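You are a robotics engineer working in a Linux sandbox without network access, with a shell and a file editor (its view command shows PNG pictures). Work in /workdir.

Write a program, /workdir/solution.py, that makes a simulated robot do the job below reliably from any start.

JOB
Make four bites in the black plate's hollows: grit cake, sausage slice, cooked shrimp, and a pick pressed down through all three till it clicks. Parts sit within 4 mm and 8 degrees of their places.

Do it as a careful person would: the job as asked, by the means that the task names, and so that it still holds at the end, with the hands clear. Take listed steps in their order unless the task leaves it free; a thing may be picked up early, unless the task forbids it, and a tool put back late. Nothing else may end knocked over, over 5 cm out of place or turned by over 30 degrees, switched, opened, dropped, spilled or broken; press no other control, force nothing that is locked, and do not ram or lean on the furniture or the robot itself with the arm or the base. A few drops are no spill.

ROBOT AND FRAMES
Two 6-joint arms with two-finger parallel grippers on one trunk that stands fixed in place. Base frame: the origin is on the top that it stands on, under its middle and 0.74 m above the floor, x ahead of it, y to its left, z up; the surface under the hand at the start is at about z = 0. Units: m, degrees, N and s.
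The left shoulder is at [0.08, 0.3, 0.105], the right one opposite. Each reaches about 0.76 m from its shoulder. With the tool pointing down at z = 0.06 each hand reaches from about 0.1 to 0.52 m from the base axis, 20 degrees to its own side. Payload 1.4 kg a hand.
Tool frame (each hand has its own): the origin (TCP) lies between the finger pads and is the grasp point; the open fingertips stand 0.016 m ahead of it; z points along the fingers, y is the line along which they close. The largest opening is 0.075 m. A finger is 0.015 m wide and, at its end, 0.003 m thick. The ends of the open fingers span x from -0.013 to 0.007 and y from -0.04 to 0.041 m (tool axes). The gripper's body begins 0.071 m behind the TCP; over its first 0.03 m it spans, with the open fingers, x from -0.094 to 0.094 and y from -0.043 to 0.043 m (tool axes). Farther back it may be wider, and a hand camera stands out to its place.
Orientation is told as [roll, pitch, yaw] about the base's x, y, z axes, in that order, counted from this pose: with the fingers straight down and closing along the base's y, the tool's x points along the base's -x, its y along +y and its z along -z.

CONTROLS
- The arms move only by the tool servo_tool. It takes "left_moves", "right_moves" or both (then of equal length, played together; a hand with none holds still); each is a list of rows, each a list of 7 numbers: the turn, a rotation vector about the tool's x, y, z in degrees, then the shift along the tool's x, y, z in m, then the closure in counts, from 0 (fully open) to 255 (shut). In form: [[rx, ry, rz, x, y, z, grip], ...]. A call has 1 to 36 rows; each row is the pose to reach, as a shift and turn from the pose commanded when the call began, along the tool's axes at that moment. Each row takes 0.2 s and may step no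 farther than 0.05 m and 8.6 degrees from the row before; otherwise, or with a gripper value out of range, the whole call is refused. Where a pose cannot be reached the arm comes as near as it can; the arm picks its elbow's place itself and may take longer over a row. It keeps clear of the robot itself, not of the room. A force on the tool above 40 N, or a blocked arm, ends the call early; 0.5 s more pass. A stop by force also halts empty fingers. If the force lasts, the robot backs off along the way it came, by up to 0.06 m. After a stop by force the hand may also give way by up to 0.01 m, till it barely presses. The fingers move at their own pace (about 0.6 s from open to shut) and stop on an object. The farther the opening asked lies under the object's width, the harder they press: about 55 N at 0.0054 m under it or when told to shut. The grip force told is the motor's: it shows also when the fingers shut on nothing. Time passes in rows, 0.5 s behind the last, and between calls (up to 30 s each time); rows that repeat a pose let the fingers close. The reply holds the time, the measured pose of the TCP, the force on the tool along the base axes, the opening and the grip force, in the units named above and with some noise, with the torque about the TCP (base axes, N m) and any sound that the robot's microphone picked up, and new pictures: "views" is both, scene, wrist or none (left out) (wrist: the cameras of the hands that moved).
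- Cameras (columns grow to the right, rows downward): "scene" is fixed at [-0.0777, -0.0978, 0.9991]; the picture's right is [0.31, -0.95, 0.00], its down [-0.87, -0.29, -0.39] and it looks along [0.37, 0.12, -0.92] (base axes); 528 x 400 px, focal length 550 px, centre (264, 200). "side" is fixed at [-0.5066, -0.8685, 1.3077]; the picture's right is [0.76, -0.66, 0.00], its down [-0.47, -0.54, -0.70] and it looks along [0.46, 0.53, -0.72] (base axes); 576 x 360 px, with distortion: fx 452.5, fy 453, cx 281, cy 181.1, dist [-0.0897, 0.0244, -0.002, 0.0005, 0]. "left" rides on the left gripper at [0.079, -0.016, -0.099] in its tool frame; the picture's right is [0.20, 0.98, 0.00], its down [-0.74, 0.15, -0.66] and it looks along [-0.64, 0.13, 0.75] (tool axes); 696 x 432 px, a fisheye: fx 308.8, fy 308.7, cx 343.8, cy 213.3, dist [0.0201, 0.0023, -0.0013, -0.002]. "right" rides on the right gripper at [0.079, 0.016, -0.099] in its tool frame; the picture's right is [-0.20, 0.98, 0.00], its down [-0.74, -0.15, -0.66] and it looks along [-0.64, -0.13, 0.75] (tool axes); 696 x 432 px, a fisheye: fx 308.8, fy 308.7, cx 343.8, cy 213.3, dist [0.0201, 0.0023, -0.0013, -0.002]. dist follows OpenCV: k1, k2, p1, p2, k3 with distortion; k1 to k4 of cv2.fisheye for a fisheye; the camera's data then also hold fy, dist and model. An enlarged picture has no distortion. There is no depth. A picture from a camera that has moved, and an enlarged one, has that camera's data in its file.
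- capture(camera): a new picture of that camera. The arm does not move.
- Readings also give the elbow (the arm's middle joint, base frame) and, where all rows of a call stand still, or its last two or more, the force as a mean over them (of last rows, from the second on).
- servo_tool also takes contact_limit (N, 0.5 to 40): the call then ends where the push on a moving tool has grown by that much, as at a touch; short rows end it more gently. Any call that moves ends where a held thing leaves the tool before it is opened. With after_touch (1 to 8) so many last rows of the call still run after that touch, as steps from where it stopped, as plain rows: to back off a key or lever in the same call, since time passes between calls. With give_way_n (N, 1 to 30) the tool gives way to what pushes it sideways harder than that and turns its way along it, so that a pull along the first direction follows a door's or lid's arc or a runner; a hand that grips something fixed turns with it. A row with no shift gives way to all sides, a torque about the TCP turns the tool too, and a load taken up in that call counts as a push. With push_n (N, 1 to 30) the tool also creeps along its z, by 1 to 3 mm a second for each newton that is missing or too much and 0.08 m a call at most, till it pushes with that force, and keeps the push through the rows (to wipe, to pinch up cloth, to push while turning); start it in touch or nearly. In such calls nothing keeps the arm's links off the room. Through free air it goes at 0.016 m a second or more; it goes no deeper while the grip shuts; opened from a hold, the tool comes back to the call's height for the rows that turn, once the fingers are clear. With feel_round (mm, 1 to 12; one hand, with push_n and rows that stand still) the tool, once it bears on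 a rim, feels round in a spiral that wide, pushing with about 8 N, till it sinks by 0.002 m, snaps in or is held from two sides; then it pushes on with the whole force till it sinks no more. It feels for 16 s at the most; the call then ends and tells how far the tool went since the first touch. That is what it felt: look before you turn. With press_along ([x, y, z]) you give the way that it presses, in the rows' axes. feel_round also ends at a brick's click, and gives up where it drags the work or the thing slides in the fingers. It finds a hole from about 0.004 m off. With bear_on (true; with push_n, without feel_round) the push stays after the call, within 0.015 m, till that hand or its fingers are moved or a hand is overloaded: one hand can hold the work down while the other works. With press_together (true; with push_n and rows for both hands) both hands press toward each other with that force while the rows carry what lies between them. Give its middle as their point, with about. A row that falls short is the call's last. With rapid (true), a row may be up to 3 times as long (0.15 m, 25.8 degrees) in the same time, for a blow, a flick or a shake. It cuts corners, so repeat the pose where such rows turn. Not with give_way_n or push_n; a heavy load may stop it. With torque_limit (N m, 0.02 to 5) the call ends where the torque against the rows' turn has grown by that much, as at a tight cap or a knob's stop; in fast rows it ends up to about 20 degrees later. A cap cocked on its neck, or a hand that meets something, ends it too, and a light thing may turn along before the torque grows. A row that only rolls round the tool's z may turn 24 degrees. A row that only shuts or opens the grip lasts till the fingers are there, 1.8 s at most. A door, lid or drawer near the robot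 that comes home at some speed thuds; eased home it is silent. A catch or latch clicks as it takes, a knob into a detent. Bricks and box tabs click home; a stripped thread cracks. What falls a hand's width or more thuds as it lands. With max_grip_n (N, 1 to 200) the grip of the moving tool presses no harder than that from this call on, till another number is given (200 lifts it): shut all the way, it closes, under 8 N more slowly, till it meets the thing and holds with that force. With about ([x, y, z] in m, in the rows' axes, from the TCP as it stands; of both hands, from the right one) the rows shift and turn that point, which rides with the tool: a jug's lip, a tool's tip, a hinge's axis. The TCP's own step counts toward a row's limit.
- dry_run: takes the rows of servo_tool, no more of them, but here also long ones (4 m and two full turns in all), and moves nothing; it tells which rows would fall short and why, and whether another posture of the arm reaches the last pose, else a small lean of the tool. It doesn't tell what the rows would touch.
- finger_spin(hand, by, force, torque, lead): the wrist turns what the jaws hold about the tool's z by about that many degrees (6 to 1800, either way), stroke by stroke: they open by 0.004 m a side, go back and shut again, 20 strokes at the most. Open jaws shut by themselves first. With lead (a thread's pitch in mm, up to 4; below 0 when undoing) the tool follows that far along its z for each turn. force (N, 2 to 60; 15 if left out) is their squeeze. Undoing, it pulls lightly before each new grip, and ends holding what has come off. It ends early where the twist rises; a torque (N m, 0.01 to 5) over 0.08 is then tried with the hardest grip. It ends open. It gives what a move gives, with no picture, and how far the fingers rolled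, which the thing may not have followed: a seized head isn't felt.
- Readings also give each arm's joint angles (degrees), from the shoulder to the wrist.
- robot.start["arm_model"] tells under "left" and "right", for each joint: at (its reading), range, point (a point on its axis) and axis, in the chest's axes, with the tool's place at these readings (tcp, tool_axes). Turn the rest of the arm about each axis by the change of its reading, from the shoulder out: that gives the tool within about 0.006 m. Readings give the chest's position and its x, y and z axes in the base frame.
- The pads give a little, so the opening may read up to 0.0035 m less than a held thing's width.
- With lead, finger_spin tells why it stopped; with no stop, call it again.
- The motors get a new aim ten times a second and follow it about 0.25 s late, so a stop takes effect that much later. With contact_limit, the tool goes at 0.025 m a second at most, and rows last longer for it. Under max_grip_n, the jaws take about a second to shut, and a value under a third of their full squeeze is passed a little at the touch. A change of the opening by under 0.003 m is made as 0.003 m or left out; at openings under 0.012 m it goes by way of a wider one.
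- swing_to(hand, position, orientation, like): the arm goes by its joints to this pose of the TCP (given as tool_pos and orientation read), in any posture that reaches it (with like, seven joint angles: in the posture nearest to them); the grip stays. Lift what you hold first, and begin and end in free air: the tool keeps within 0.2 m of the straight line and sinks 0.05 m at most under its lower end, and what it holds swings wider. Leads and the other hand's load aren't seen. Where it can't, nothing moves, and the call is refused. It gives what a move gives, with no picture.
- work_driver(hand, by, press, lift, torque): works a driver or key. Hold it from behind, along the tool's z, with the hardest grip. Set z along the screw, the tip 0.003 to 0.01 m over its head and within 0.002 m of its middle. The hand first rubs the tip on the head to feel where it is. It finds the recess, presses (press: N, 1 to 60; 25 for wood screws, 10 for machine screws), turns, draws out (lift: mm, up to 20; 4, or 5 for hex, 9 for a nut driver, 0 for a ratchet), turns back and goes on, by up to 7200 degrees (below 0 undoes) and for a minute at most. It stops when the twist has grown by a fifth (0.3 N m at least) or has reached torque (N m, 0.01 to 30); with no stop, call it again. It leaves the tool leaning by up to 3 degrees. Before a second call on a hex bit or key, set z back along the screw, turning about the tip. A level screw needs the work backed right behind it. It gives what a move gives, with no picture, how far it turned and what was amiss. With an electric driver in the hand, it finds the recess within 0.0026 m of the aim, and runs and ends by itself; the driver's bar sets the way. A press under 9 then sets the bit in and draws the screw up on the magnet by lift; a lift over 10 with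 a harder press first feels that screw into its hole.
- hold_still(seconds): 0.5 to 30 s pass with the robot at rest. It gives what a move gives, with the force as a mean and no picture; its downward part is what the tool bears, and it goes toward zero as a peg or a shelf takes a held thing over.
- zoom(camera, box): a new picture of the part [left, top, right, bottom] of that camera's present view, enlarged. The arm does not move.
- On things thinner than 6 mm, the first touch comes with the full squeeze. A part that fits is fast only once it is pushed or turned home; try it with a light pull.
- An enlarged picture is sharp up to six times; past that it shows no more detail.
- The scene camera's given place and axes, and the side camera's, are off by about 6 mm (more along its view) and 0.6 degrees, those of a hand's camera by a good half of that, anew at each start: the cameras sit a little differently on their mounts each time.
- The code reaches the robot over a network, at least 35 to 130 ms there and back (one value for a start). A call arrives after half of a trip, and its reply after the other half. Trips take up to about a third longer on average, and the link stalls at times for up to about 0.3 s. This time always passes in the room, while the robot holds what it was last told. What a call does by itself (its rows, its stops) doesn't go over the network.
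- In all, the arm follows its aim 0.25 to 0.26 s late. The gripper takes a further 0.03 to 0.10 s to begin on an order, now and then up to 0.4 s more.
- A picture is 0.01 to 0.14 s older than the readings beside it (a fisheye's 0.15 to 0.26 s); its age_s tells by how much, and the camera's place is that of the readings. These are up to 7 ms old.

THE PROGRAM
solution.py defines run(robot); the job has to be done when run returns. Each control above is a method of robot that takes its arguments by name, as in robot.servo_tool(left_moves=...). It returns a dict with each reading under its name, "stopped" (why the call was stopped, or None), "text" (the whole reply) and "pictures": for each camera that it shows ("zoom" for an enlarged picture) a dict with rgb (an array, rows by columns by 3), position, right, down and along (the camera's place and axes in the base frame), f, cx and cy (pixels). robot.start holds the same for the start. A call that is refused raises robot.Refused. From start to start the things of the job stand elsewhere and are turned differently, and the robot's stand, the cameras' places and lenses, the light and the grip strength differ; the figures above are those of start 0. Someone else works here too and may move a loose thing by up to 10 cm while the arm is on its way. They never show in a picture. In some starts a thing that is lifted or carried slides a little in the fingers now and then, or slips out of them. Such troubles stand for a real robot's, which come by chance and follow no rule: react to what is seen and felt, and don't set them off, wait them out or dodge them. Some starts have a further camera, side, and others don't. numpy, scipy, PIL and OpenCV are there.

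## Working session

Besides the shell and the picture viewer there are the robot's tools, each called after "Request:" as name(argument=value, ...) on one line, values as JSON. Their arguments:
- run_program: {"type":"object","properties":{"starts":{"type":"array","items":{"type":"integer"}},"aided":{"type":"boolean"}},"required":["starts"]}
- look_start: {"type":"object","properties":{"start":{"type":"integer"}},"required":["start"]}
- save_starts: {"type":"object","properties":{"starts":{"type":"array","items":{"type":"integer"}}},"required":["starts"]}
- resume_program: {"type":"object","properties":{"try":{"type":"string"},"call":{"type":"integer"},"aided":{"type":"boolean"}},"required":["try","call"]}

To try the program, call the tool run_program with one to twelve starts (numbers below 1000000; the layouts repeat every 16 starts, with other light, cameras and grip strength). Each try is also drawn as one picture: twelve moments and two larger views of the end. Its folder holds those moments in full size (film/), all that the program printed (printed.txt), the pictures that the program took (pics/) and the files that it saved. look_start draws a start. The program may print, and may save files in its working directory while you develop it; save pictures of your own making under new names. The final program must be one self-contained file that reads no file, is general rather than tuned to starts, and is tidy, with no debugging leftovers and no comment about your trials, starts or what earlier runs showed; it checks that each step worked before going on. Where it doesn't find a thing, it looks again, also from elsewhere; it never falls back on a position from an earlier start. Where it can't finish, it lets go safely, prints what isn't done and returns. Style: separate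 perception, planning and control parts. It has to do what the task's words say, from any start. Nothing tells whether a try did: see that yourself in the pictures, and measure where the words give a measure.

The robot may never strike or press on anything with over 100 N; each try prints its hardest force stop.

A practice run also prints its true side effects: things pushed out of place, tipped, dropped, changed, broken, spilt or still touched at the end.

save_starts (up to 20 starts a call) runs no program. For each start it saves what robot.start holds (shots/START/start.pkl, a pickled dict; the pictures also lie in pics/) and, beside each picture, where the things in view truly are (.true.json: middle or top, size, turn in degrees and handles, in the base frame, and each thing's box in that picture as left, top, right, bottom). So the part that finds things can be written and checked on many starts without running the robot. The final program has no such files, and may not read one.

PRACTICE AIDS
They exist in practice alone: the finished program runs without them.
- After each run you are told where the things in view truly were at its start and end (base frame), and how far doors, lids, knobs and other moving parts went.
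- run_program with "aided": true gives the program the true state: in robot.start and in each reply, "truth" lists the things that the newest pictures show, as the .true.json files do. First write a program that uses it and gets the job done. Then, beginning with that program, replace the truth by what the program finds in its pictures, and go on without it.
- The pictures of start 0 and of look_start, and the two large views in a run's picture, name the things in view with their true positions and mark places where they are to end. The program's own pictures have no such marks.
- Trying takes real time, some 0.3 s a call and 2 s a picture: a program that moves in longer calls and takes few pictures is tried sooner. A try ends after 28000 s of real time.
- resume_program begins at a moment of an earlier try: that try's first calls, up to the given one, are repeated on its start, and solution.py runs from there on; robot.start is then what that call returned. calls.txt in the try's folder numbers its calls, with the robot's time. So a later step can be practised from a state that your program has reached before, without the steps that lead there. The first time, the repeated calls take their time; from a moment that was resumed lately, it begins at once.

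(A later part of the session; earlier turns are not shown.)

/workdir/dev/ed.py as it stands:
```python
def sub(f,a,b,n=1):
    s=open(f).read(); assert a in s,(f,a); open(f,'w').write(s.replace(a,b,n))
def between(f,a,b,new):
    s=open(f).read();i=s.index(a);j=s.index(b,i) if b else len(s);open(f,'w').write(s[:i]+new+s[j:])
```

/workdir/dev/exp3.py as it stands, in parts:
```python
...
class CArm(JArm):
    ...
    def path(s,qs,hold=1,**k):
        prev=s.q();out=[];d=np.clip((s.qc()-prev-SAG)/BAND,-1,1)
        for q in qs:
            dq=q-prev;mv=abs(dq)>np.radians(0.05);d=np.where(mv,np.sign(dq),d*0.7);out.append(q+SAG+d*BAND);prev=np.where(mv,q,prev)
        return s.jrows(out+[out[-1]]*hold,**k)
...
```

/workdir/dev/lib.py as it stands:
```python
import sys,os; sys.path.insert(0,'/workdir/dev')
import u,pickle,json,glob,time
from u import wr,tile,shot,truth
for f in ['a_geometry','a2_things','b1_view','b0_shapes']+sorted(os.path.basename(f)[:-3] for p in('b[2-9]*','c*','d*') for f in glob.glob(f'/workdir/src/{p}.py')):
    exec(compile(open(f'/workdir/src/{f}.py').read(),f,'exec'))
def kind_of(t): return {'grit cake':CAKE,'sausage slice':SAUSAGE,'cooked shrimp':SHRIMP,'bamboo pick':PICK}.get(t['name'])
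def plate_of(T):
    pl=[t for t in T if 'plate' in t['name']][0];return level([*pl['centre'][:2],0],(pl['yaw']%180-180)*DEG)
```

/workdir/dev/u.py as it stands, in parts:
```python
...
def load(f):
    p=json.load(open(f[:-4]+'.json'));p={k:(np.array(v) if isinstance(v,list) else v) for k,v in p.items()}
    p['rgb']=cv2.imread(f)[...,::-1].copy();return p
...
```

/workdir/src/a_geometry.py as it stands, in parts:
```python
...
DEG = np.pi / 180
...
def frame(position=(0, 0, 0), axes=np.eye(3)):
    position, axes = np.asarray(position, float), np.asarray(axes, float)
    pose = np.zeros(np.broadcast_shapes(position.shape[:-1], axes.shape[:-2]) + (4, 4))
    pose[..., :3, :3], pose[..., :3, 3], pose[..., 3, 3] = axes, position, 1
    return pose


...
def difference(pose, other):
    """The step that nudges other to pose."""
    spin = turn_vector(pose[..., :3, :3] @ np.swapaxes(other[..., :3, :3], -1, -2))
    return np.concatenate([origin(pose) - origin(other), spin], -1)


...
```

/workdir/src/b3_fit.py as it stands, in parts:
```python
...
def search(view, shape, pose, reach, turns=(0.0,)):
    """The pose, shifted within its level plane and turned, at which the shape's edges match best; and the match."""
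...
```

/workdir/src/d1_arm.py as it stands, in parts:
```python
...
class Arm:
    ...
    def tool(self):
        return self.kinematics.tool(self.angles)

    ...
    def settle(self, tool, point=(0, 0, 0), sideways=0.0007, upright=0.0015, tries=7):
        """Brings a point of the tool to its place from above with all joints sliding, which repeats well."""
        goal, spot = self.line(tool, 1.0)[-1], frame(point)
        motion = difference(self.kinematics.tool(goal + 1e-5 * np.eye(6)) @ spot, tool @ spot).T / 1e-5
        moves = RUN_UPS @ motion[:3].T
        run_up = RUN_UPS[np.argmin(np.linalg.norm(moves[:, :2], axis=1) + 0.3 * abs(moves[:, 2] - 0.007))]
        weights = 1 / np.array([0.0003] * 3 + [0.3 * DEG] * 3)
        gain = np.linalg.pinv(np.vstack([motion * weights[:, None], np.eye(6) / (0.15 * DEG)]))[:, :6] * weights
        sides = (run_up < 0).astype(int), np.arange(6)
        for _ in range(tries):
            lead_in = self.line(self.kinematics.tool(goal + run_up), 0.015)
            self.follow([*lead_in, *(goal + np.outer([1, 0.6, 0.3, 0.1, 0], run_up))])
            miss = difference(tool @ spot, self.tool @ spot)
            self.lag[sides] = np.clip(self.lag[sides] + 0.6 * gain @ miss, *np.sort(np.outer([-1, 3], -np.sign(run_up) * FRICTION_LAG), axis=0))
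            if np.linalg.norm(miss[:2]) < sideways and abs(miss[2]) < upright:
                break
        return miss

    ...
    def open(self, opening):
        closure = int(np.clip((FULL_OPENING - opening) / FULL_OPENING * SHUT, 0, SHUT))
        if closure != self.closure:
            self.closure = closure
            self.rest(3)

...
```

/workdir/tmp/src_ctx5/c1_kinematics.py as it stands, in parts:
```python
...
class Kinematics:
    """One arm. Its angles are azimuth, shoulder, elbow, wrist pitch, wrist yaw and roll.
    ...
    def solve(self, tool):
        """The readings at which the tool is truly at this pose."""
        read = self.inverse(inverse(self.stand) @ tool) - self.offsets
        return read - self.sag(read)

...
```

```bash
cd /workdir; cat > tmp/jac.py <<'EOF'
import sys; sys.path.insert(0,"/workdir/dev")
from show import *
np.set_printoptions(suppress=True,linewidth=200,precision=3)
L=pickle.load(open('/workdir/runs/030_start7/log.pkl','rb'))
st=[l for l in L if l['tag']=='start'][0]['start']
K=Kinematics(st['arm_model']['right'],st['chest position'])
for q in ([62,38,46,60,-1,1],[20,10,80,85,0,30]):
    q=np.array(q)*DEG;tool=K.tool(q);goal=K.solve(tool);print((goal-q)/DEG)
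    spot=frame([0,0,0.07])
    print(difference(K.tool(goal+1e-5*np.eye(6))@spot,tool@spot).T/1e-5)
    print(difference(K.tool(goal+1e-5*np.eye(6))@spot,K.tool(goal)@spot).T/1e-5)
EOF
python tmp/jac.py
```

```text
[-0.    -0.001 -0.001  0.014 -0.     0.   ]
[[ -3.323  -2.83   -2.93   -2.944  -3.022  -2.778]
 [ -5.089  -5.408  -5.589  -5.608  -5.251  -5.384]
 [ -1.115  -1.663  -1.496  -1.245  -1.114  -1.105]
 [-17.147 -18.004 -17.998 -17.998 -16.756 -17.424]
 [  9.052   9.517   9.515   9.515   9.773   8.562]
 [  0.666  -0.349  -0.349  -0.349   0.234   0.487]]
[[-0.506 -0.014 -0.113 -0.128 -0.205  0.039]
 [ 0.275 -0.044 -0.225 -0.245  0.112 -0.02 ]
 [-0.009 -0.557 -0.39  -0.138 -0.008  0.002]
 [-0.017 -0.874 -0.869 -0.869  0.374 -0.295]
 [-0.     0.465  0.462  0.462  0.721 -0.49 ]
 [ 1.    -0.015 -0.015 -0.015  0.567  0.82 ]]
[-0.    -0.002 -0.001  0.005  0.001  0.   ]
[[-2.175 -2.135 -2.379 -2.38  -2.169 -2.058]
 [-0.135 -0.447 -0.536 -0.534 -0.209 -0.457]
 [ 1.42   1.133  1.18   1.432  1.398  1.423]
 [ 0.015 -0.306 -0.303 -0.303  0.957 -0.052]
 [ 3.648  4.577  4.57   4.57   3.985  3.623]
 [ 1.094  0.089  0.089  0.089  0.183  1.091]]
[[-0.084 -0.044 -0.288 -0.289 -0.078  0.033]
 [ 0.294 -0.018 -0.106 -0.105  0.22  -0.028]
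 [-0.001 -0.288 -0.241  0.011 -0.023  0.002]
 [-0.017 -0.338 -0.336 -0.336  0.925 -0.084]
 [-0.     0.929  0.923  0.923  0.337 -0.025]
 [ 1.    -0.006 -0.006 -0.006  0.089  0.996]]
```

```bash
cd /workdir; python - <<'EOF'
import sys; sys.path.insert(0,"/workdir/dev")
from ed import *
sub('src/d1_arm.py','motion = difference(self.kinematics.tool(goal + 1e-5 * np.eye(6)) @ spot, tool @ spot).T / 1e-5','motion = difference(self.kinematics.tool(goal + 1e-5 * np.eye(6)) @ spot, self.kinematics.tool(goal) @ spot).T / 1e-5')
EOF
for s in 2 6; do echo == $s; grep -E "MOVE|PLACED|LOOSE|SETBACK|NOWAY|held|shut" runs/030_start$s/trace.txt | cut -c1-150 | awk -v s=$s '(s==2 && $1>=335) || (s==6 && ($1>=222 && $1<=275 || $1>=440))'; done
```

```text
== 2
340 479 PLACED pick 0 [-2.3 -0.2 11.0] 
340 479 MOVE sausage slice left [0.415 0.504 0.000] -> 2 cost 0.0 lean 7
349 492   shut 0.0386 6.8 N
351 494   held saus d(tool) [0.1 0.2 -0.1 0.0 -0.0 -0.0] sup 0.89 tilt 0.3 grip 6.3 vs true [0.3 1.6 0.5] tilt 0
354 498   held saus d(tool) [0.0 0.0 0.2 0.0 0.0 -0.0] sup 0.87 tilt 0.6 grip 6.3 vs true [0.3 0.6 -0.2] tilt 1
365 517 PLACED sausage slice 2 [0.1 1.0 26.9] 
365 517 MOVE sausage slice left [0.503 0.576 0.000] -> 3 cost 0.4 lean 22
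385 554   shut 0.0399 1.9 N
387 556   held saus d(tool) [-0.2 0.1 -0.7 0.0 -0.0 -0.0] sup 0.80 tilt 0.1 grip 1.7 vs true [-0.0 1.6 0.2] tilt 0
390 560   held saus d(tool) [0.0 -0.1 -0.2 -0.0 -0.0 0.0] sup 0.81 tilt 0.3 grip 1.7 vs true [-0.7 -0.6 0.4] tilt 0
402 582 PLACED sausage slice 3 [0.0 -1.4 27.0] 
402 582 MOVE sausage slice left [0.159 0.250 0.000] -> 1 cost 3.2 lean 20
418 610   shut 0.0398 3.8 N
420 612   held saus d(tool) [0.7 -0.1 -0.9 -0.0 -0.0 -0.0] sup 0.80 tilt 0.1 grip 3.9 vs true [0.5 -1.4 1.1] tilt 0
423 619   held saus d(tool) [0.7 -0.1 -1.1 -0.0 -0.0 -0.0] sup 0.78 tilt 0.2 grip 3.6 vs true [-0.9 -1.9 2.3] tilt 0
429 628 PLACED sausage slice 1 [0.8 -0.3 27.0] 
429 628 MOVE shrimp left [0.449 0.197 0.004] -> 3 cost 0.1 lean 7
439 644   shut 0.0394 2.3 N
441 646   held shri d(tool) [-0.6 0.9 0.5 -0.1 0.6 0.1] sup 0.67 tilt 0.8 grip 2.0 vs true [0.1 2.1 1.3] tilt 0 yaw -1
444 648   held shri d(tool) [-0.0 -0.1 0.4 -0.0 -0.2 -0.6] sup 0.67 tilt 0.7 grip 2.2 vs true [-0.4 1.7 0.2] tilt 0 yaw -0
454 665 PLACED shrimp 3 [0.6 -0.2 37.1] 0.2
454 665 MOVE shrimp left [0.441 0.274 0.004] -> 1 cost 0.2 lean 7
470 697   shut 0.0320 4.6 N
472 699   held shri d(tool) [-2.2 -0.0 -8.2 1.8 1.0 13.5] sup 0.47 tilt 0.9 grip 3.1 vs true [-4.5 0.3 11.4] tilt 10 yaw -7
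475 704   held shri d(tool) [0.0 2.2 1.2 -0.4 0.9 -3.5] sup 0.43 tilt 1.4 grip 3.7 vs true [-1.4 -5.4 9.9] tilt 11 yaw -3
487 725 LEFT LOOSE shrimp 1
487 725 MOVE shrimp left [0.314 0.255 0.037] -> 1 cost 0.2 lean 7
500 745   shut 0.0388 1.5 N
502 747   held shri d(tool) [0.1 3.2 -0.5 0.2 -0.7 1.1] sup 0.46 tilt 0.5 grip 1.4 vs true [-2.5 0.2 -1.1] tilt 1 yaw 4
505 749   held shri d(tool) [-0.2 1.3 -0.3 0.4 -1.0 3.3] sup 0.54 tilt 0.8 grip 2.1 vs true [-3.0 -0.7 -0.4] tilt 1 yaw 0
505 749 SETBACK the sausage slice of bite 2 has moved
508 756 SETBACK the left arm stopped: stopped in row 19 (left hand): the held thing left the tool; the commanded pose is now the measured one
520 759 MOVE sausage slice left [-0.006 0.612 0.000] -> 1 cost 0.6 lean 0
531 782   shut 0.0401 3.0 N
533 784   held saus d(tool) [0.4 0.1 0.5 -0.0 -0.0 0.0] sup 0.87 tilt 0.3 grip 2.7 vs true [-1.5 1.5 -0.2] tilt 0
536 790   held saus d(tool) [-0.0 0.0 -0.4 0.0 0.0 0.0] sup 0.78 tilt 0.5 grip 2.7 vs true [-0.4 0.3 0.6] tilt 1
543 801 PLACED sausage slice 1 [0.9 -0.4 27.0] 
543 801 MOVE shrimp left [0.424 0.044 0.004] -> 2 cost 4.0 lean 10
552 814   shut 0.0388 3.2 N
554 816   held shri d(tool) [-1.0 0.4 2.7 0.1 -0.3 0.1] sup 0.79 tilt 1.0 grip 2.6 vs true [0.3 1.6 -0.3] tilt 1 yaw 1
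557 823   held shri d(tool) [-0.1 0.0 0.1 -0.0 -0.5 0.3] sup 0.71 tilt 0.4 grip 2.5 vs true [-1.6 -0.1 -0.3] tilt 1 yaw 1
560 830 SETBACK the left arm stopped: stopped in row 6 (left hand): the held thing left the tool; the commanded pose is now the measured one
635 899 MOVE shrimp left [0.004 0.556 0.003] -> 2 cost 3.2 lean 15
639 912 SETBACK a shrimp is no longer where it was seen
649 919 MOVE shrimp left [0.070 0.071 0.004] -> 2 cost 5.1 lean 10
653 929 NOWAY the left arm would meet the robot's body
653 929 MOVE shrimp left [0.070 0.071 0.002] -> 2 cost 7.4 lean 7
657 932 NOWAY the left arm would meet the robot's body
657 932 MOVE shrimp left [0.465 0.041 0.004] -> 1 cost 8.7 lean 10
660 940 SETBACK a shrimp is no longer where it was seen
742 1031 MOVE shrimp left [0.070 0.071 0.004] -> 1 cost 9.9 lean 10
746 1041 NOWAY the left arm would meet the robot's body
746 1041 MOVE shrimp left [0.071 0.071 0.002] -> 1 cost 12.8 lean 10
754 1052   shut 0.0391 2.5 N
756 1054   held shri d(tool) [-1.0 0.0 2.5 0.3 -0.4 -1.6] sup 0.61 tilt 0.2 grip 2.7 vs true [-2.5 -0.7 -0.9] tilt 0 yaw 1
759 1058   held shri d(tool) [-0.3 0.2 0.7 0.1 -0.1 0.2] sup 0.73 tilt 0.3 grip 2.2 vs true [-1.2 -0.7 -1.8] tilt 0 yaw 1
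765 1067 PLACED shrimp 1 [0.2 -0.9 37.1] -0.4
765 1067 SETBACK no shrimp is to be found
== 6
229 323   shut 0.0392 3.2 N
231 325   held shri d(tool) [-1.1 0.5 1.8 0.0 0.0 -0.7] sup 0.77 tilt 0.6 grip 3.2 vs true [2.7 0.3 -0.5] tilt 1 yaw -0
233 328 SETBACK the left arm stopped: stopped in row 9 (left hand): the held thing left the tool; the commanded pose is now the measured one
251 337 MOVE shrimp right [0.478 0.000 0.004] -> [0.182 0.018 0.000] cost 1.6 lean 15
272 382   shut 0.0396 1.5 N
274 384   held shri d(tool) [-0.2 -0.3 1.8 -0.3 1.0 0.4] sup 0.68 tilt 1.0 grip 13.9 vs true [1.2 0.6 -0.1] tilt 0 yaw -0
454 676   shut 0.0411 2.0 N
455 679 SETBACK the left arm stopped: stopped in row 6 (left hand): the held thing left the tool; the commanded pose is now the measured one
467 687 MOVE sausage slice left [0.415 0.473 -0.000] -> 1 cost 1.0 lean 0
477 709   shut 0.0400 4.3 N
479 711   held saus d(tool) [-0.1 -0.1 -0.8 -0.0 0.0 -0.0] sup 0.83 tilt 1.0 grip 4.0 vs true [0.6 1.3 1.2] tilt 1
482 714   held saus d(tool) [-0.1 -0.4 0.5 -0.0 0.0 -0.0] sup 0.68 tilt 0.8 grip 4.0 vs true [-0.0 -0.8 -0.2] tilt 1
491 729 PLACED sausage slice 1 [0.4 0.0 26.9] 
491 729 MOVE shrimp left [0.472 0.079 0.004] -> 3 cost 1.7 lean 7
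504 750   shut 0.0396 1.8 N
506 752   held shri d(tool) [-0.8 -0.3 0.9 0.1 0.8 -0.2] sup 0.70 tilt 1.0 grip 1.6 vs true [2.0 -0.8 -1.1] tilt 0 yaw -1
509 757   held shri d(tool) [-0.2 0.2 -0.0 -0.3 -0.4 -0.7] sup 0.72 tilt 1.3 grip 1.7 vs true [-1.7 -2.6 -0.3] tilt 2 yaw -0
517 770 PLACED shrimp 3 [-0.2 -0.5 37.1] -0.2
517 770 MOVE shrimp left [0.467 0.157 0.004] -> 2 cost 2.0 lean 7
526 785   shut 0.0392 2.3 N
528 787   held shri d(tool) [-0.8 0.6 1.1 -0.2 0.3 0.3] sup 0.65 tilt 1.1 grip 2.6 vs true [-1.2 0.7 -0.4] tilt 1 yaw -1
531 790   held shri d(tool) [-0.2 -0.0 0.8 0.0 -0.5 -0.7] sup 0.68 tilt 0.3 grip 2.9 vs true [-2.5 1.8 -0.9] tilt 0 yaw 1
541 806 LEFT LOOSE shrimp 2
541 806 MOVE shrimp right [0.338 0.094 0.037] -> 2 cost 0.5 lean 22
555 834 SETBACK the fingers did not get round a shrimp
564 844 MOVE shrimp left [0.336 0.095 0.038] -> 2 cost 1.4 lean 10
580 879   shut 0.0363 5.8 N
582 881   held shri d(tool) [-0.7 -0.7 3.5 0.1 -0.4 -0.1] sup 0.61 tilt 0.9 grip 5.7 vs true [-0.6 -2.0 -0.9] tilt 0 yaw -0
585 882   held shri d(tool) [-0.7 0.3 1.1 0.1 -0.6 0.2] sup 0.65 tilt 0.7 grip 5.3 vs true [-0.0 -0.8 -1.0] tilt 1 yaw -1
595 899 PLACED shrimp 2 [-0.2 0.3 37.0] 1.3
595 899 MOVE shrimp left [0.399 0.253 0.004] -> 1 cost 3.8 lean 15
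599 906 SETBACK a shrimp is no longer where it was seen
608 914 MOVE shrimp left [0.399 0.253 0.004] -> 1 cost 5.7 lean 29
628 956   shut 0.0181 3.2 N
628 956 SETBACK the fingers did not close on a shrimp
```

```bash
cd /workdir; awk '$1>=454 && $1<=508' runs/030_start2/trace.txt | grep -v aim-read | cut -c1-150; python dev/show.py 030_start2 $(awk '$1>=455 && $1<=506 && ($3=="measure" || $3=="held") && $4=="shri" {print $1}' runs/030_start2/trace.txt | uniq)
```

```text
454 665   plate d [-0.3 -0.1 -0.4 0.0 0.0 0.1] sup 0.87
454 665   measure shri [0.295 0.102 0.037] d [-0.3 -0.5 0.1 0.2] sup 0.84 cand 0.00 vs true [-0.8 -1.5 0.1] tilt 0 yaw 0
454 665 PLACED shrimp 3 [0.6 -0.2 37.1] 0.2
454 665 MOVE shrimp left [0.441 0.274 0.004] -> 1 cost 0.2 lean 7
458 671   measure shri [0.441 0.273 0.004] d [-0.2 -0.7 -0.4 0.1] sup 0.86 cand 0.90 vs true [0.3 0.7 0.1] tilt 0 yaw 0
461 676   settle [0.3 -0.5 -1.3 0.2 -0.2 -0.3] calls 2
468 690   settle [-2.2 1.7 1.6 0.3 0.5 0.1] calls 7
468 690      angles [-7 26 81 70 -9 -86]
470 697   shut 0.0320 4.6 N
472 699   held shri d(tool) [-2.2 -0.0 -8.2 1.8 1.0 13.5] sup 0.47 tilt 0.9 grip 3.1 vs true [-4.5 0.3 11.4] tilt 10 yaw -7
475 704   held shri d(tool) [0.0 2.2 1.2 -0.4 0.9 -3.5] sup 0.43 tilt 1.4 grip 3.7 vs true [-1.4 -5.4 9.9] tilt 11 yaw -3
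475 704   plate d [-0.1 0.7 0.5 -0.0 -0.0 0.0] sup 0.82
475 704   measure saus [0.308 0.258 0.027] d [-0.6 -0.0 -0.1 0.0] sup 0.85 cand 0.00 vs true [-0.1 -0.6 -0.0] tilt 0
478 711   settle [-0.0 -0.5 0.2 -0.1 0.0 -0.2] calls 3
483 721   settle [0.0 -0.8 -3.8 -0.2 0.2 0.5] calls 5
487 725   plate d [-0.3 -0.2 -0.2 -0.0 -0.0 -0.1] sup 0.84
487 725   measure shri [0.314 0.255 0.037] d [5.7 -2.7 -0.0 13.3] sup 0.51 cand 0.00 vs true [1.8 0.3 -0.0] tilt 1 yaw 8
487 725 LEFT LOOSE shrimp 1
487 725 MOVE shrimp left [0.314 0.255 0.037] -> 1 cost 0.2 lean 7
491 728   measure shri [0.316 0.257 0.035] d [1.4 1.1 -2.5 -2.2] sup 0.50 cand 0.51 vs true [0.6 1.6 -2.5] tilt 1 yaw 6
496 737   settle [-1.1 0.5 0.5 -0.0 0.1 -0.6] calls 4
498 741   settle [-0.5 -0.1 0.6 0.0 -0.1 -0.4] calls 2
500 745   shut 0.0388 1.5 N
502 747   held shri d(tool) [0.1 3.2 -0.5 0.2 -0.7 1.1] sup 0.46 tilt 0.5 grip 1.4 vs true [-2.5 0.2 -1.1] tilt 1 yaw 4
505 749   held shri d(tool) [-0.2 1.3 -0.3 0.4 -1.0 3.3] sup 0.54 tilt 0.8 grip 2.1 vs true [-3.0 -0.7 -0.4] tilt 1 yaw 0
505 749   plate d [-0.7 -0.3 0.4 0.0 0.0 -0.1] sup 0.79
505 749   measure saus [0.316 0.249 0.027] d [8.3 -8.2 0.0 0.0] sup 0.30 cand 0.00 vs true [7.3 9.0 -47.0] tilt 1
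505 749 SETBACK the sausage slice of bite 2 has moved
508 756 SETBACK the left arm stopped: stopped in row 19 (left hand): the held thing left the tool; the commanded pose is now the measured one
```

View /workdir/tmp/a.png

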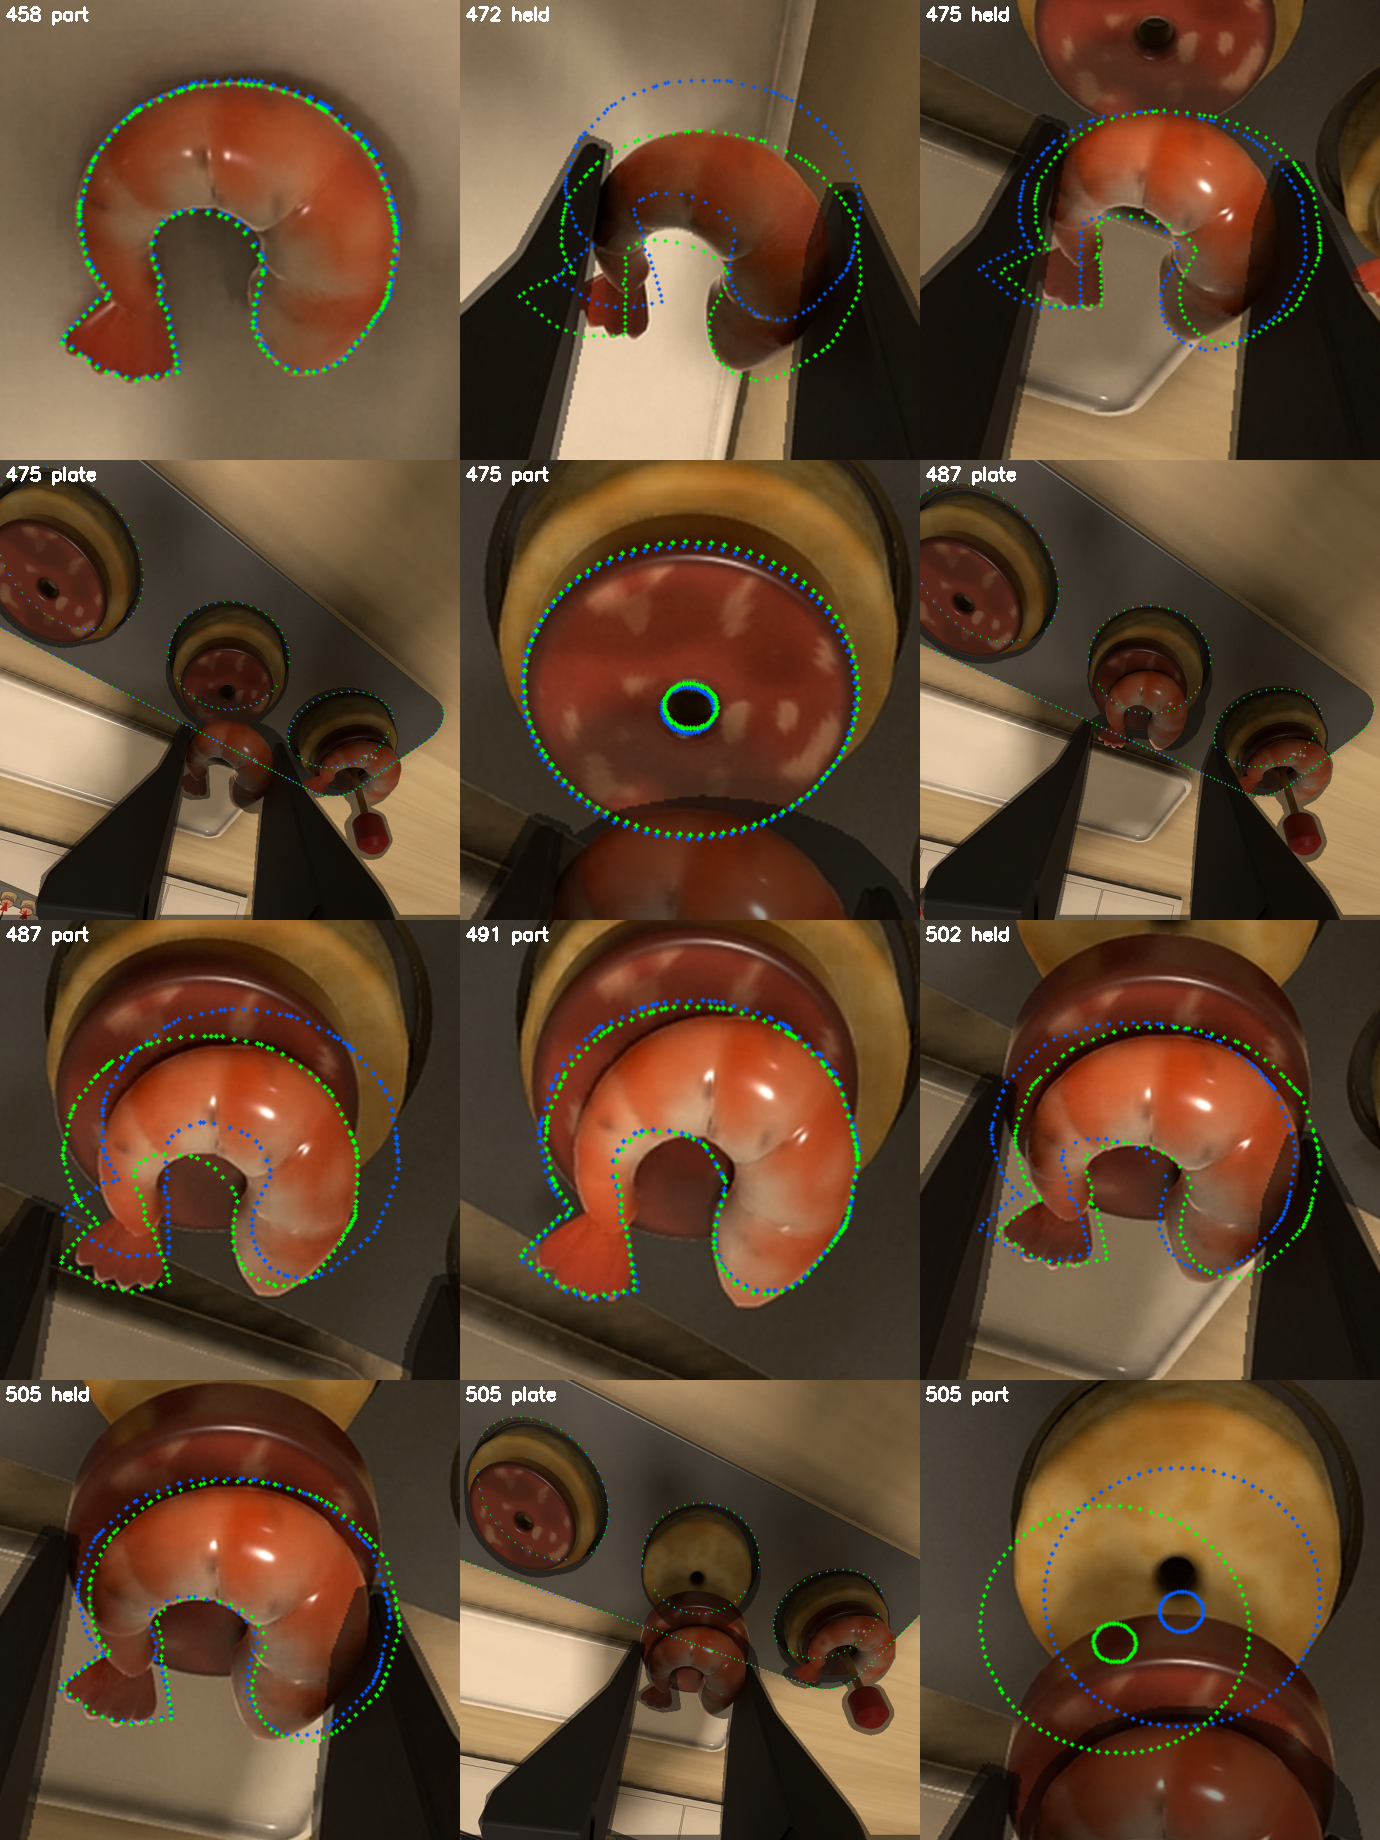

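```bash
cd /workdir; cat > tmp/takes.py <<'EOF'
import sys,re,glob
import numpy as np
def nums(s): return [float(x) for x in s.split()]
for f in sorted(sum([glob.glob(f'/workdir/runs/{a}*/trace.txt') for a in sys.argv[2:]],[])):
    L=[l for l in open(f).read().split('\n') if 'aim-read' not in l and 'angles' not in l]
    for i,l in enumerate(L):
        if ' MOVE '+sys.argv[1] in l:
            seg=[]
            for m in L[i+1:]:
                if ' MOVE ' in m: break
                seg.append(m)
            sh=[k for k,m in enumerate(seg) if ' shut ' in m]
            if not sh: continue
            ms=[m for m in seg[:sh[0]] if 'measure' in m][0]
            g=re.findall(r'\[([^\]]*)\]',ms);st=re.findall(r'\[([^\]]*)\]',seg[sh[0]-1])[0]
            hs=[re.findall(r'\[([^\]]*)\]',m)[0] for m in seg if ' held ' in m and 'SETBACK' not in m]
            end=[m for m in seg if re.search('PLACED|LOOSE|SETBACK',m)]
            print(f.split('/')[-2][4:],l.split()[0],l.split('[')[0].split()[-1][0],'L'+l.split()[-1],'z',g[0].split()[2],'dz',g[1].split()[2],'| set',' '.join(st.split()[:3]),'|',seg[sh[0]].split('shut')[1],'| held',[' '.join(h.split()[:3]) for h in hs[:2]],' '.join(end[0].split()[2:])[:42] if end else '')
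EOF
python tmp/takes.py shrimp 029 030 022
```

```text
start0 157 l L0 z 0.004 dz -0.6 | set -0.6 -0.2 0.0 |  0.0393 3.3 N | held ['-0.8 0.6 1.0', '0.1 0.0 0.1'] LEFT LOOSE shrimp 0
start0 175 l L7 z 0.040 dz -0.2 | set 0.2 -0.1 -0.3 |  0.0396 2.6 N | held ['-0.7 0.4 1.3', '-0.5 0.1 0.8'] PLACED shrimp 0 [1.0 0.2 39.7] 0.5
start0 296 l L7 z 0.004 dz 0.2 | set 0.2 -0.5 -0.5 |  0.0389 4.9 N | held ['-0.8 1.2 -0.5', '-0.1 0.1 0.8'] PLACED shrimp 1 [1.0 -0.4 38.4] 0.9
start0 314 r L15 z 0.003 dz -1.3 | set -0.8 0.3 0.0 |  0.0396 2.1 N | held ['-0.9 -0.1 -0.2', '-0.2 -0.1 0.8'] LEFT LOOSE shrimp 3
start0 336 r L7 z 0.039 dz 0.6 | set 0.2 -0.0 0.5 |  0.0386 4.5 N | held ['-1.0 -0.0 1.6', '-0.6 -0.1 1.1'] PLACED shrimp 3 [-1.7 -0.2 38.5] -1.8
start0 351 r L0 z 0.004 dz -0.0 | set 0.5 -0.8 0.0 |  0.0389 4.8 N | held ['-0.8 -1.2 0.8', '-0.4 -0.0 0.7'] PLACED shrimp 2 [1.6 1.2 39.6] 0.1
start1 335 r L7 z 0.004 dz 0.1 | set -0.5 -0.5 0.3 |  0.0370 6.6 N | held ['-0.5 -1.5 1.5', '-0.7 -0.2 0.9'] LEFT LOOSE shrimp 0
start1 364 l L7 z 0.037 dz -0.8 | set -0.1 1.0 -0.0 |  0.0375 4.9 N | held ['-0.9 1.1 0.3', '-0.6 0.3 1.0'] PLACED shrimp 0 [-0.1 -0.9 37.0] 0.1
start1 493 l L15 z 0.004 dz -0.4 | set 0.8 0.5 0.6 |  0.0386 5.4 N | held ['-0.6 0.8 0.5', '-0.4 0.3 1.1'] LEFT LOOSE shrimp 2
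start1 515 r L7 z 0.039 dz 1.2 | set -0.3 0.2 -0.0 |  0.0392 2.9 N | held ['-0.9 0.0 1.9', '-0.5 -0.2 0.8'] PLACED shrimp 2 [-0.1 -1.3 37.1] 0.2
start1 544 r L7 z 0.004 dz -0.4 | set -0.3 -0.3 -0.1 |  0.0395 2.3 N | held ['-0.5 0.2 0.4', '0.2 0.0 -0.1'] PLACED shrimp 3 [0.5 -0.6 37.1] -0.1
start1 567 l L7 z 0.004 dz -0.5 | set 0.1 0.4 -0.1 |  0.0386 4.7 N | held ['-1.1 0.5 1.0', '-0.5 0.1 0.9'] PLACED shrimp 1 [-0.4 -1.9 37.1] -0.4
start2 265 l L10 z 0.005 dz 1.0 | set -0.7 0.4 -0.5 |  0.0388 3.9 N | held ['-1.2 1.2 1.8', '-0.3 0.1 0.7'] PLACED shrimp 0 [-0.4 -0.3 37.1] 0.4
start2 429 l L7 z 0.004 dz -0.2 | set -0.8 -0.1 -0.5 |  0.0394 2.3 N | held ['-0.6 0.9 0.5', '-0.0 -0.1 0.4'] PLACED shrimp 3 [0.6 -0.2 37.1] 0.2
start2 454 l L7 z 0.004 dz -0.4 | set -2.2 1.7 1.6 |  0.0320 4.6 N | held ['-2.2 -0.0 -8.2', '0.0 2.2 1.2'] LEFT LOOSE shrimp 1
start2 487 l L7 z 0.035 dz -2.5 | set -0.5 -0.1 0.6 |  0.0388 1.5 N | held ['0.1 3.2 -0.5', '-0.2 1.3 -0.3'] SETBACK the sausage slice of bite 2 has mo
start2 543 l L10 z 0.005 dz 0.5 | set -0.6 -0.3 -0.7 |  0.0388 3.2 N | held ['-1.0 0.4 2.7', '-0.1 0.0 0.1'] SETBACK the left arm stopped: stopped in r
start2 746 l L10 z 0.001 dz -0.5 | set -0.4 -0.3 -0.4 |  0.0391 2.5 N | held ['-1.0 0.0 2.5', '-0.3 0.2 0.7'] PLACED shrimp 1 [0.2 -0.9 37.1] -0.4
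start3 280 l L7 z 0.004 dz -0.2 | set 0.1 -0.7 -0.9 |  0.0387 4.0 N | held ['-0.4 0.6 -0.3', '-0.6 0.2 1.6'] LEFT LOOSE shrimp 0
start3 300 l L0 z 0.039 dz 2.3 | set -0.1 -0.7 -0.1 |  0.0385 3.6 N | held ['-0.9 -0.5 2.8', '-0.7 0.2 0.8'] PLACED shrimp 0 [-0.3 -0.1 37.1] -0.5
start6 219 l L0 z 0.005 dz 0.6 | set 0.8 0.6 -0.1 |  0.0392 3.2 N | held ['-1.1 0.5 1.8'] SETBACK the left arm stopped: stopped in r
start6 251 r L15 z 0.005 dz 0.4 | set -2.4 -1.6 1.0 |  0.0396 1.5 N | held ['-0.2 -0.3 1.8', '-0.3 -0.1 0.0'] LEFT LOOSE shrimp None
start6 293 l L22 z 0.001 dz 0.5 | set 0.5 -0.2 0.2 |  0.0389 3.5 N | held ['-0.3 0.8 0.4', '-0.2 -0.4 0.6'] PLACED shrimp 0 [-0.7 -1.3 37.1] -1.0
start6 491 l L7 z 0.004 dz -0.2 | set 0.8 -0.4 -0.0 |  0.0396 1.8 N | held ['-0.8 -0.3 0.9', '-0.2 0.2 -0.0'] PLACED shrimp 3 [-0.2 -0.5 37.1] -0.2
start6 517 l L7 z 0.004 dz -0.0 | set 0.6 -0.2 -0.0 |  0.0392 2.3 N | held ['-0.8 0.6 1.1', '-0.2 -0.0 0.8'] LEFT LOOSE shrimp 2
start6 564 l L10 z 0.040 dz 1.8 | set 0.3 -0.2 -0.1 |  0.0363 5.8 N | held ['-0.7 -0.7 3.5', '-0.7 0.3 1.1'] PLACED shrimp 2 [-0.2 0.3 37.0] 1.3
start6 608 l L29 z 0.007 dz 2.9 | set -2.4 -0.6 0.2 |  0.0181 3.2 N | held [] SETBACK the fingers did not close on a shr
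start7 192 l L15 z 0.004 dz -0.6 | set -0.0 0.5 -0.6 |  0.0388 4.3 N | held ['-0.9 0.7 -0.3', '-0.1 0.0 0.6'] PLACED shrimp 0 [-0.1 -1.4 37.1] 0.0
start8 280 l L7 z 0.003 dz -0.9 | set 0.1 0.0 -0.6 |  0.0386 2.7 N | held ['-1.1 0.5 0.8', '0.1 -0.1 0.5'] PLACED shrimp 0 [0.3 -1.4 37.1] 0.2
```

```bash
cd /workdir; grep -E "MOVE|PLACED|LOOSE|SETBACK|NOWAY" runs/030_start5/trace.txt | cut -c1-150 | head -40
```

```text
116 114 MOVE grit cake left [0.296 0.423 -0.001] -> 2 cost 0.0 lean 7
141 160 PLACED grit cake 2 [-1.4 0.1 7.0] 
141 160 MOVE grit cake left [0.394 0.399 -0.000] -> 3 cost 0.0 lean 7
170 208 PLACED grit cake 3 [-0.2 0.0 7.0] 
170 208 MOVE grit cake left [0.188 0.366 -0.000] -> 0 cost 0.3 lean 10
194 251 PLACED grit cake 0 [-0.1 0.3 7.2] 
194 251 MOVE grit cake left [0.474 0.533 0.000] -> 1 cost 0.7 lean 10
223 300 PLACED grit cake 1 [-0.5 -0.2 7.2] 
223 300 MOVE sausage slice left [0.152 0.238 -0.001] -> 0 cost 1.6 lean 10
244 334 LEFT LOOSE sausage slice 0
244 334 MOVE sausage slice left [0.310 0.202 0.026] -> 0 cost 0.0 lean 7
259 353 SETBACK the grit cake of bite 1 has moved
290 396 LEFT LOOSE sausage slice 0
290 396 MOVE sausage slice left [0.483 0.416 -0.000] -> 0 cost 0.5 lean 7
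321 448 LEFT LOOSE sausage slice 0
321 448 MOVE sausage slice left [0.320 0.205 0.027] -> 0 cost 0.6 lean 7
338 470 SETBACK the sausage slice of bite 1 has moved
378 511 LEFT LOOSE sausage slice 0
378 511 SETBACK a grit cake lies out of reach
437 596 SETBACK no grit cake is to be found
497 681 SETBACK no grit cake is to be found
557 765 SETBACK no grit cake is to be found
```

```bash
cd /workdir; awk '$1>=223 && $1<=340' runs/030_start5/trace.txt | grep -v aim-read | grep -v "cand [01]\.[1-9].*" | cut -c1-150 | grep -v "cand 1.00"; python tmp/takes.py saus 029 030 | cut -c1-170
```

```text
223 300   plate d [-0.1 -0.0 -0.5 0.0 -0.0 -0.0] sup 0.91
223 300   measure grit [0.310 0.126 0.006] d [-0.2 0.5 0.2 0.0] sup 0.89 cand 0.00 vs true [0.5 0.6 0.2] tilt 0
223 300 PLACED grit cake 1 [-0.5 -0.2 7.2] 
223 300 MOVE sausage slice left [0.152 0.238 -0.001] -> 0 cost 1.6 lean 10
229 309   settle [0.1 0.9 -0.4 -0.2 -0.6 0.1] calls 1
230 311   settle [0.8 0.3 0.2 -0.2 -0.8 -0.1] calls 1
232 315   shut 0.0390 4.7 N
234 317   held saus d(tool) [0.5 -0.2 0.2 -0.0 -0.0 -0.0] sup 0.76 tilt 0.1 grip 5.2 vs true [0.3 -0.4 0.6] tilt 0
237 322   held saus d(tool) [0.5 -0.1 -0.6 -0.0 -0.0 -0.0] sup 0.83 tilt 0.4 grip 5.0 vs true [0.3 0.2 1.4] tilt 0
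237 322   plate d [-0.4 -0.7 0.3 -0.0 -0.0 0.1] sup 0.91
237 322   measure grit [0.315 0.202 0.007] d [-0.0 -0.1 0.1 0.0] sup 0.93 cand 0.00 vs true [0.2 0.4 0.3] tilt 0
238 324   settle [0.2 -0.1 1.0 -0.5 -0.1 -0.2] calls 1
240 328   settle [-0.9 -0.2 -0.0 -0.0 0.1 -0.1] calls 2
244 334   plate d [-0.1 -0.1 -0.1 -0.0 0.0 0.3] sup 0.92
244 334   measure saus [0.310 0.202 0.026] d [-4.4 -0.7 -0.0 0.0] sup 0.80 cand 0.00 vs true [-0.2 0.9 -0.0] tilt 0
244 334 LEFT LOOSE sausage slice 0
244 334 MOVE sausage slice left [0.310 0.202 0.026] -> 0 cost 0.0 lean 7
250 342   settle [-0.2 1.3 0.6 -0.3 -0.2 -0.2] calls 1
252 346   settle [0.0 0.4 0.2 -0.1 0.1 -0.3] calls 2
254 350   shut 0.0390 5.0 N
256 352   held saus d(tool) [-0.0 0.0 0.1 0.0 -0.0 -0.0] sup 0.85 tilt 0.1 grip 5.1 vs true [1.5 2.5 0.7] tilt 0
259 353   held saus d(tool) [0.0 0.1 0.0 -0.0 -0.0 0.0] sup 0.87 tilt 0.6 grip 4.6 vs true [-0.4 2.2 1.0] tilt 1
259 353   plate d [1.7 0.0 0.7 0.0 -0.0 -0.2] sup 0.83
259 353   measure grit [0.313 0.203 0.007] d [-3.4 0.2 0.0 -0.0] sup 0.86 cand 0.00 vs true [-0.0 0.0 0.2] tilt 0
259 353 SETBACK the grit cake of bite 1 has moved
275 361 survey plate [0.309 0.085 -0.000] -93.4 card [0.514 0.080 0.000] [1, 3, 4, 4] spots 12
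278 374   held saus d(tool) [0.1 0.0 0.3 0.0 0.0 -0.0] sup 0.80 tilt 0.2 grip 3.8 vs true [0.7 -0.3 -0.2] tilt 0
278 374   plate d [-0.7 -0.9 0.3 -0.0 0.0 0.1] sup 0.90
285 389   settle [0.8 -0.3 0.6 -0.1 -0.0 0.0] calls 7
285 389      angles [-27 4 103 74 -9 -99]
286 391   settle [-0.4 0.4 -0.8 0.0 0.1 0.0] calls 1
290 396   plate d [0.7 -0.1 -0.5 -0.0 0.0 0.0] sup 0.92
290 396   measure saus [0.315 0.201 0.027] d [-0.4 -0.4 -0.1 0.0] sup 0.75 cand 0.00 vs true [-0.3 0.8 -0.1] tilt 0
290 396 LEFT LOOSE sausage slice 0
290 396 MOVE sausage slice left [0.483 0.416 -0.000] -> 0 cost 0.5 lean 7
297 406   settle [-0.3 -0.0 0.1 0.1 -0.1 -0.0] calls 2
298 408   settle [0.7 0.6 0.2 -0.0 -0.1 -0.0] calls 1
300 412   shut 0.0398 4.2 N
302 414   held saus d(tool) [-0.0 0.2 0.1 0.0 0.0 -0.0] sup 0.81 tilt 0.7 grip 4.5 vs true [0.9 3.4 -0.4] tilt 1
305 418   held saus d(tool) [0.0 0.1 0.1 0.0 0.0 -0.0] sup 0.80 tilt 0.3 grip 4.4 vs true [0.2 0.7 -0.6] tilt 0
305 418   plate d [-0.0 0.1 -0.2 -0.0 0.0 -0.1] sup 0.91
305 418   measure saus [0.315 0.200 0.027] d [-0.1 -0.5 -0.0 0.0] sup 0.68 cand 0.00 vs true [0.2 0.7 -0.1] tilt 0
312 433   settle [-1.3 0.1 -1.0 -0.2 0.7 0.3] calls 7
312 433      angles [-27 4 102 73 -8 -89]
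317 443   settle [-0.3 0.7 3.4 0.1 -0.1 0.1] calls 5
321 448   plate d [-1.6 -0.6 0.2 -0.0 0.0 -0.1] sup 0.92
321 448   measure saus [0.320 0.205 0.027] d [6.0 4.5 -0.0 0.0] sup 0.77 cand 0.00 vs true [-0.0 1.0 -0.0] tilt 0
321 448 LEFT LOOSE sausage slice 0
321 448 MOVE sausage slice left [0.320 0.205 0.027] -> 0 cost 0.6 lean 7
329 458   settle [0.5 0.0 1.2 0.3 -0.4 -0.2] calls 3
331 462   settle [0.6 -0.1 0.9 -0.4 0.1 -0.0] calls 2
333 466   shut 0.0394 6.7 N
335 468   held saus d(tool) [0.3 0.3 0.7 -0.0 0.0 0.0] sup 0.87 tilt 0.6 grip 6.8 vs true [-0.0 1.2 -0.3] tilt 0
338 470   held saus d(tool) [0.1 0.3 0.6 0.0 0.0 -0.0] sup 0.83 tilt 0.3 grip 6.3 vs true [-1.0 2.6 -1.4] tilt 0
338 470   plate d [1.4 0.9 -0.3 0.0 0.0 0.1] sup 0.90
338 470   measure saus [0.316 0.207 0.026] d [1.5 6.1 -0.0 -0.0] sup 0.35 cand 0.00 vs true [-12.8 5.5 -45.1] tilt 0
338 470 SETBACK the sausage slice of bite 1 has moved
start1 313 l L10 z 0.000 dz 0.7 | set 0.4 -0.5 0.6 |  0.0395 4.5 N | held ['0.6 -0.2 0.4', '0.5 0.1 -1.0'] PLACED sausage slice 0 [0.4 -0.4 27.1]
start1 422 r L0 z -0.001 dz -0.4 | set -0.3 -0.7 0.2 |  0.0389 5.6 N | held ['0.1 0.1 -0.3', '0.0 -0.2 -0.1'] PLACED sausage slice 3 [-0.0 0.3 27.0]
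start1 445 l L7 z -0.000 dz 0.0 | set -0.6 -0.1 0.6 |  0.0400 4.5 N | held ['0.1 0.3 0.2', '0.0 0.1 0.1'] PLACED sausage slice 1 [0.7 0.2 27.0]
start1 469 l L15 z 0.000 dz 0.6 | set 0.5 -0.1 0.5 |  0.0386 7.0 N | held ['0.4 0.0 1.2', '-0.0 0.2 -0.1'] PLACED sausage slice 2 [0.2 -0.1 27.0]
start2 241 l L7 z -0.000 dz -0.4 | set 0.2 0.5 0.9 |  0.0386 3.0 N | held ['0.2 0.0 0.3', '0.0 -0.0 -0.3'] PLACED sausage slice 0 [-0.4 -0.3 26.9]
start2 340 l L7 z -0.000 dz -0.1 | set 0.0 0.2 0.8 |  0.0386 6.8 N | held ['0.1 0.2 -0.1', '0.0 0.0 0.2'] PLACED sausage slice 2 [0.1 1.0 26.9]
start2 365 l L22 z -0.000 dz -0.5 | set 2.2 1.0 0.2 |  0.0399 1.9 N | held ['-0.2 0.1 -0.7', '0.0 -0.1 -0.2'] PLACED sausage slice 3 [0.0 -1.4 27.0]
start2 402 l L20 z -0.000 dz -0.4 | set 1.7 0.3 -0.4 |  0.0398 3.8 N | held ['0.7 -0.1 -0.9', '0.7 -0.1 -1.1'] PLACED sausage slice 1 [0.8 -0.3 27.0]
start2 520 l L0 z 0.000 dz -0.1 | set -0.5 0.4 0.5 |  0.0401 3.0 N | held ['0.4 0.1 0.5', '-0.0 0.0 -0.4'] PLACED sausage slice 1 [0.9 -0.4 27.0]
start3 257 l L0 z -0.000 dz -0.1 | set 0.5 -0.8 -0.2 |  0.0398 5.4 N | held ['0.1 -0.1 -0.4', '-0.0 0.1 -0.0'] PLACED sausage slice 0 [1.0 -0.9 26.9]
start5 223 l L10 z -0.000 dz 0.2 | set 0.8 0.3 0.2 |  0.0390 4.7 N | held ['0.5 -0.2 0.2', '0.5 -0.1 -0.6'] LEFT LOOSE sausage slice 0
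start5 244 l L7 z 0.027 dz 0.4 | set 0.0 0.4 0.2 |  0.0390 5.0 N | held ['-0.0 0.0 0.1', '0.0 0.1 0.0'] SETBACK the grit cake of bite 1 has moved
start5 290 l L7 z -0.000 dz -0.1 | set 0.7 0.6 0.2 |  0.0398 4.2 N | held ['-0.0 0.2 0.1', '0.0 0.1 0.1'] LEFT LOOSE sausage slice 0
start5 321 l L7 z 0.026 dz -0.5 | set 0.6 -0.1 0.9 |  0.0394 6.7 N | held ['0.3 0.3 0.7', '0.1 0.3 0.6'] SETBACK the sausage slice of bite 1 has mo
start6 195 l L7 z 0.000 dz -0.4 | set -0.6 0.5 -0.9 |  0.0407 2.5 N | held ['0.3 0.2 0.7', '0.2 -0.1 0.5'] PLACED sausage slice 0 [0.4 -0.4 26.9]
start6 378 r L7 z 0.000 dz -0.1 | set -0.2 0.3 0.2 |  0.0385 4.8 N | held ['0.2 0.2 0.4', '0.1 0.0 -0.1'] PLACED sausage slice 3 [-1.0 1.8 27.1]
start6 410 r L15 z -0.000 dz -0.9 | set -0.4 -0.6 0.2 |  0.0392 5.3 N | held ['-0.2 0.2 -0.9', '0.1 0.0 0.1'] PLACED sausage slice 2 [0.1 0.8 27.0]
start6 438 l L0 z -0.000 dz -0.2 | set -0.4 -0.8 -1.1 |  0.0411 2.0 N | held [] SETBACK the left arm stopped: stopped in r
start6 467 l L0 z -0.000 dz -0.2 | set 0.7 -0.0 -0.2 |  0.0400 4.3 N | held ['-0.1 -0.1 -0.8', '-0.1 -0.4 0.5'] PLACED sausage slice 1 [0.4 0.0 26.9]
start7 165 l L0 z -0.000 dz -0.4 | set -0.6 -0.1 -0.2 |  0.0392 3.6 N | held ['0.1 -0.2 -0.5', '0.0 0.1 -0.1'] PLACED sausage slice 0 [-0.0 -0.1 26.9]
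start8 258 l L7 z -0.001 dz -0.7 | set 0.3 0.7 0.1 |  0.0382 4.8 N | held ['0.3 0.1 0.9', '0.0 0.2 0.0'] PLACED sausage slice 0 [-0.1 0.5 26.9]
start8 686 l L0 z -0.000 dz -0.3 | set -0.6 -0.2 -0.6 |  0.0398 4.6 N | held ['0.1 0.1 -0.3', '0.0 0.0 -0.1'] LEFT LOOSE sausage slice 0
```

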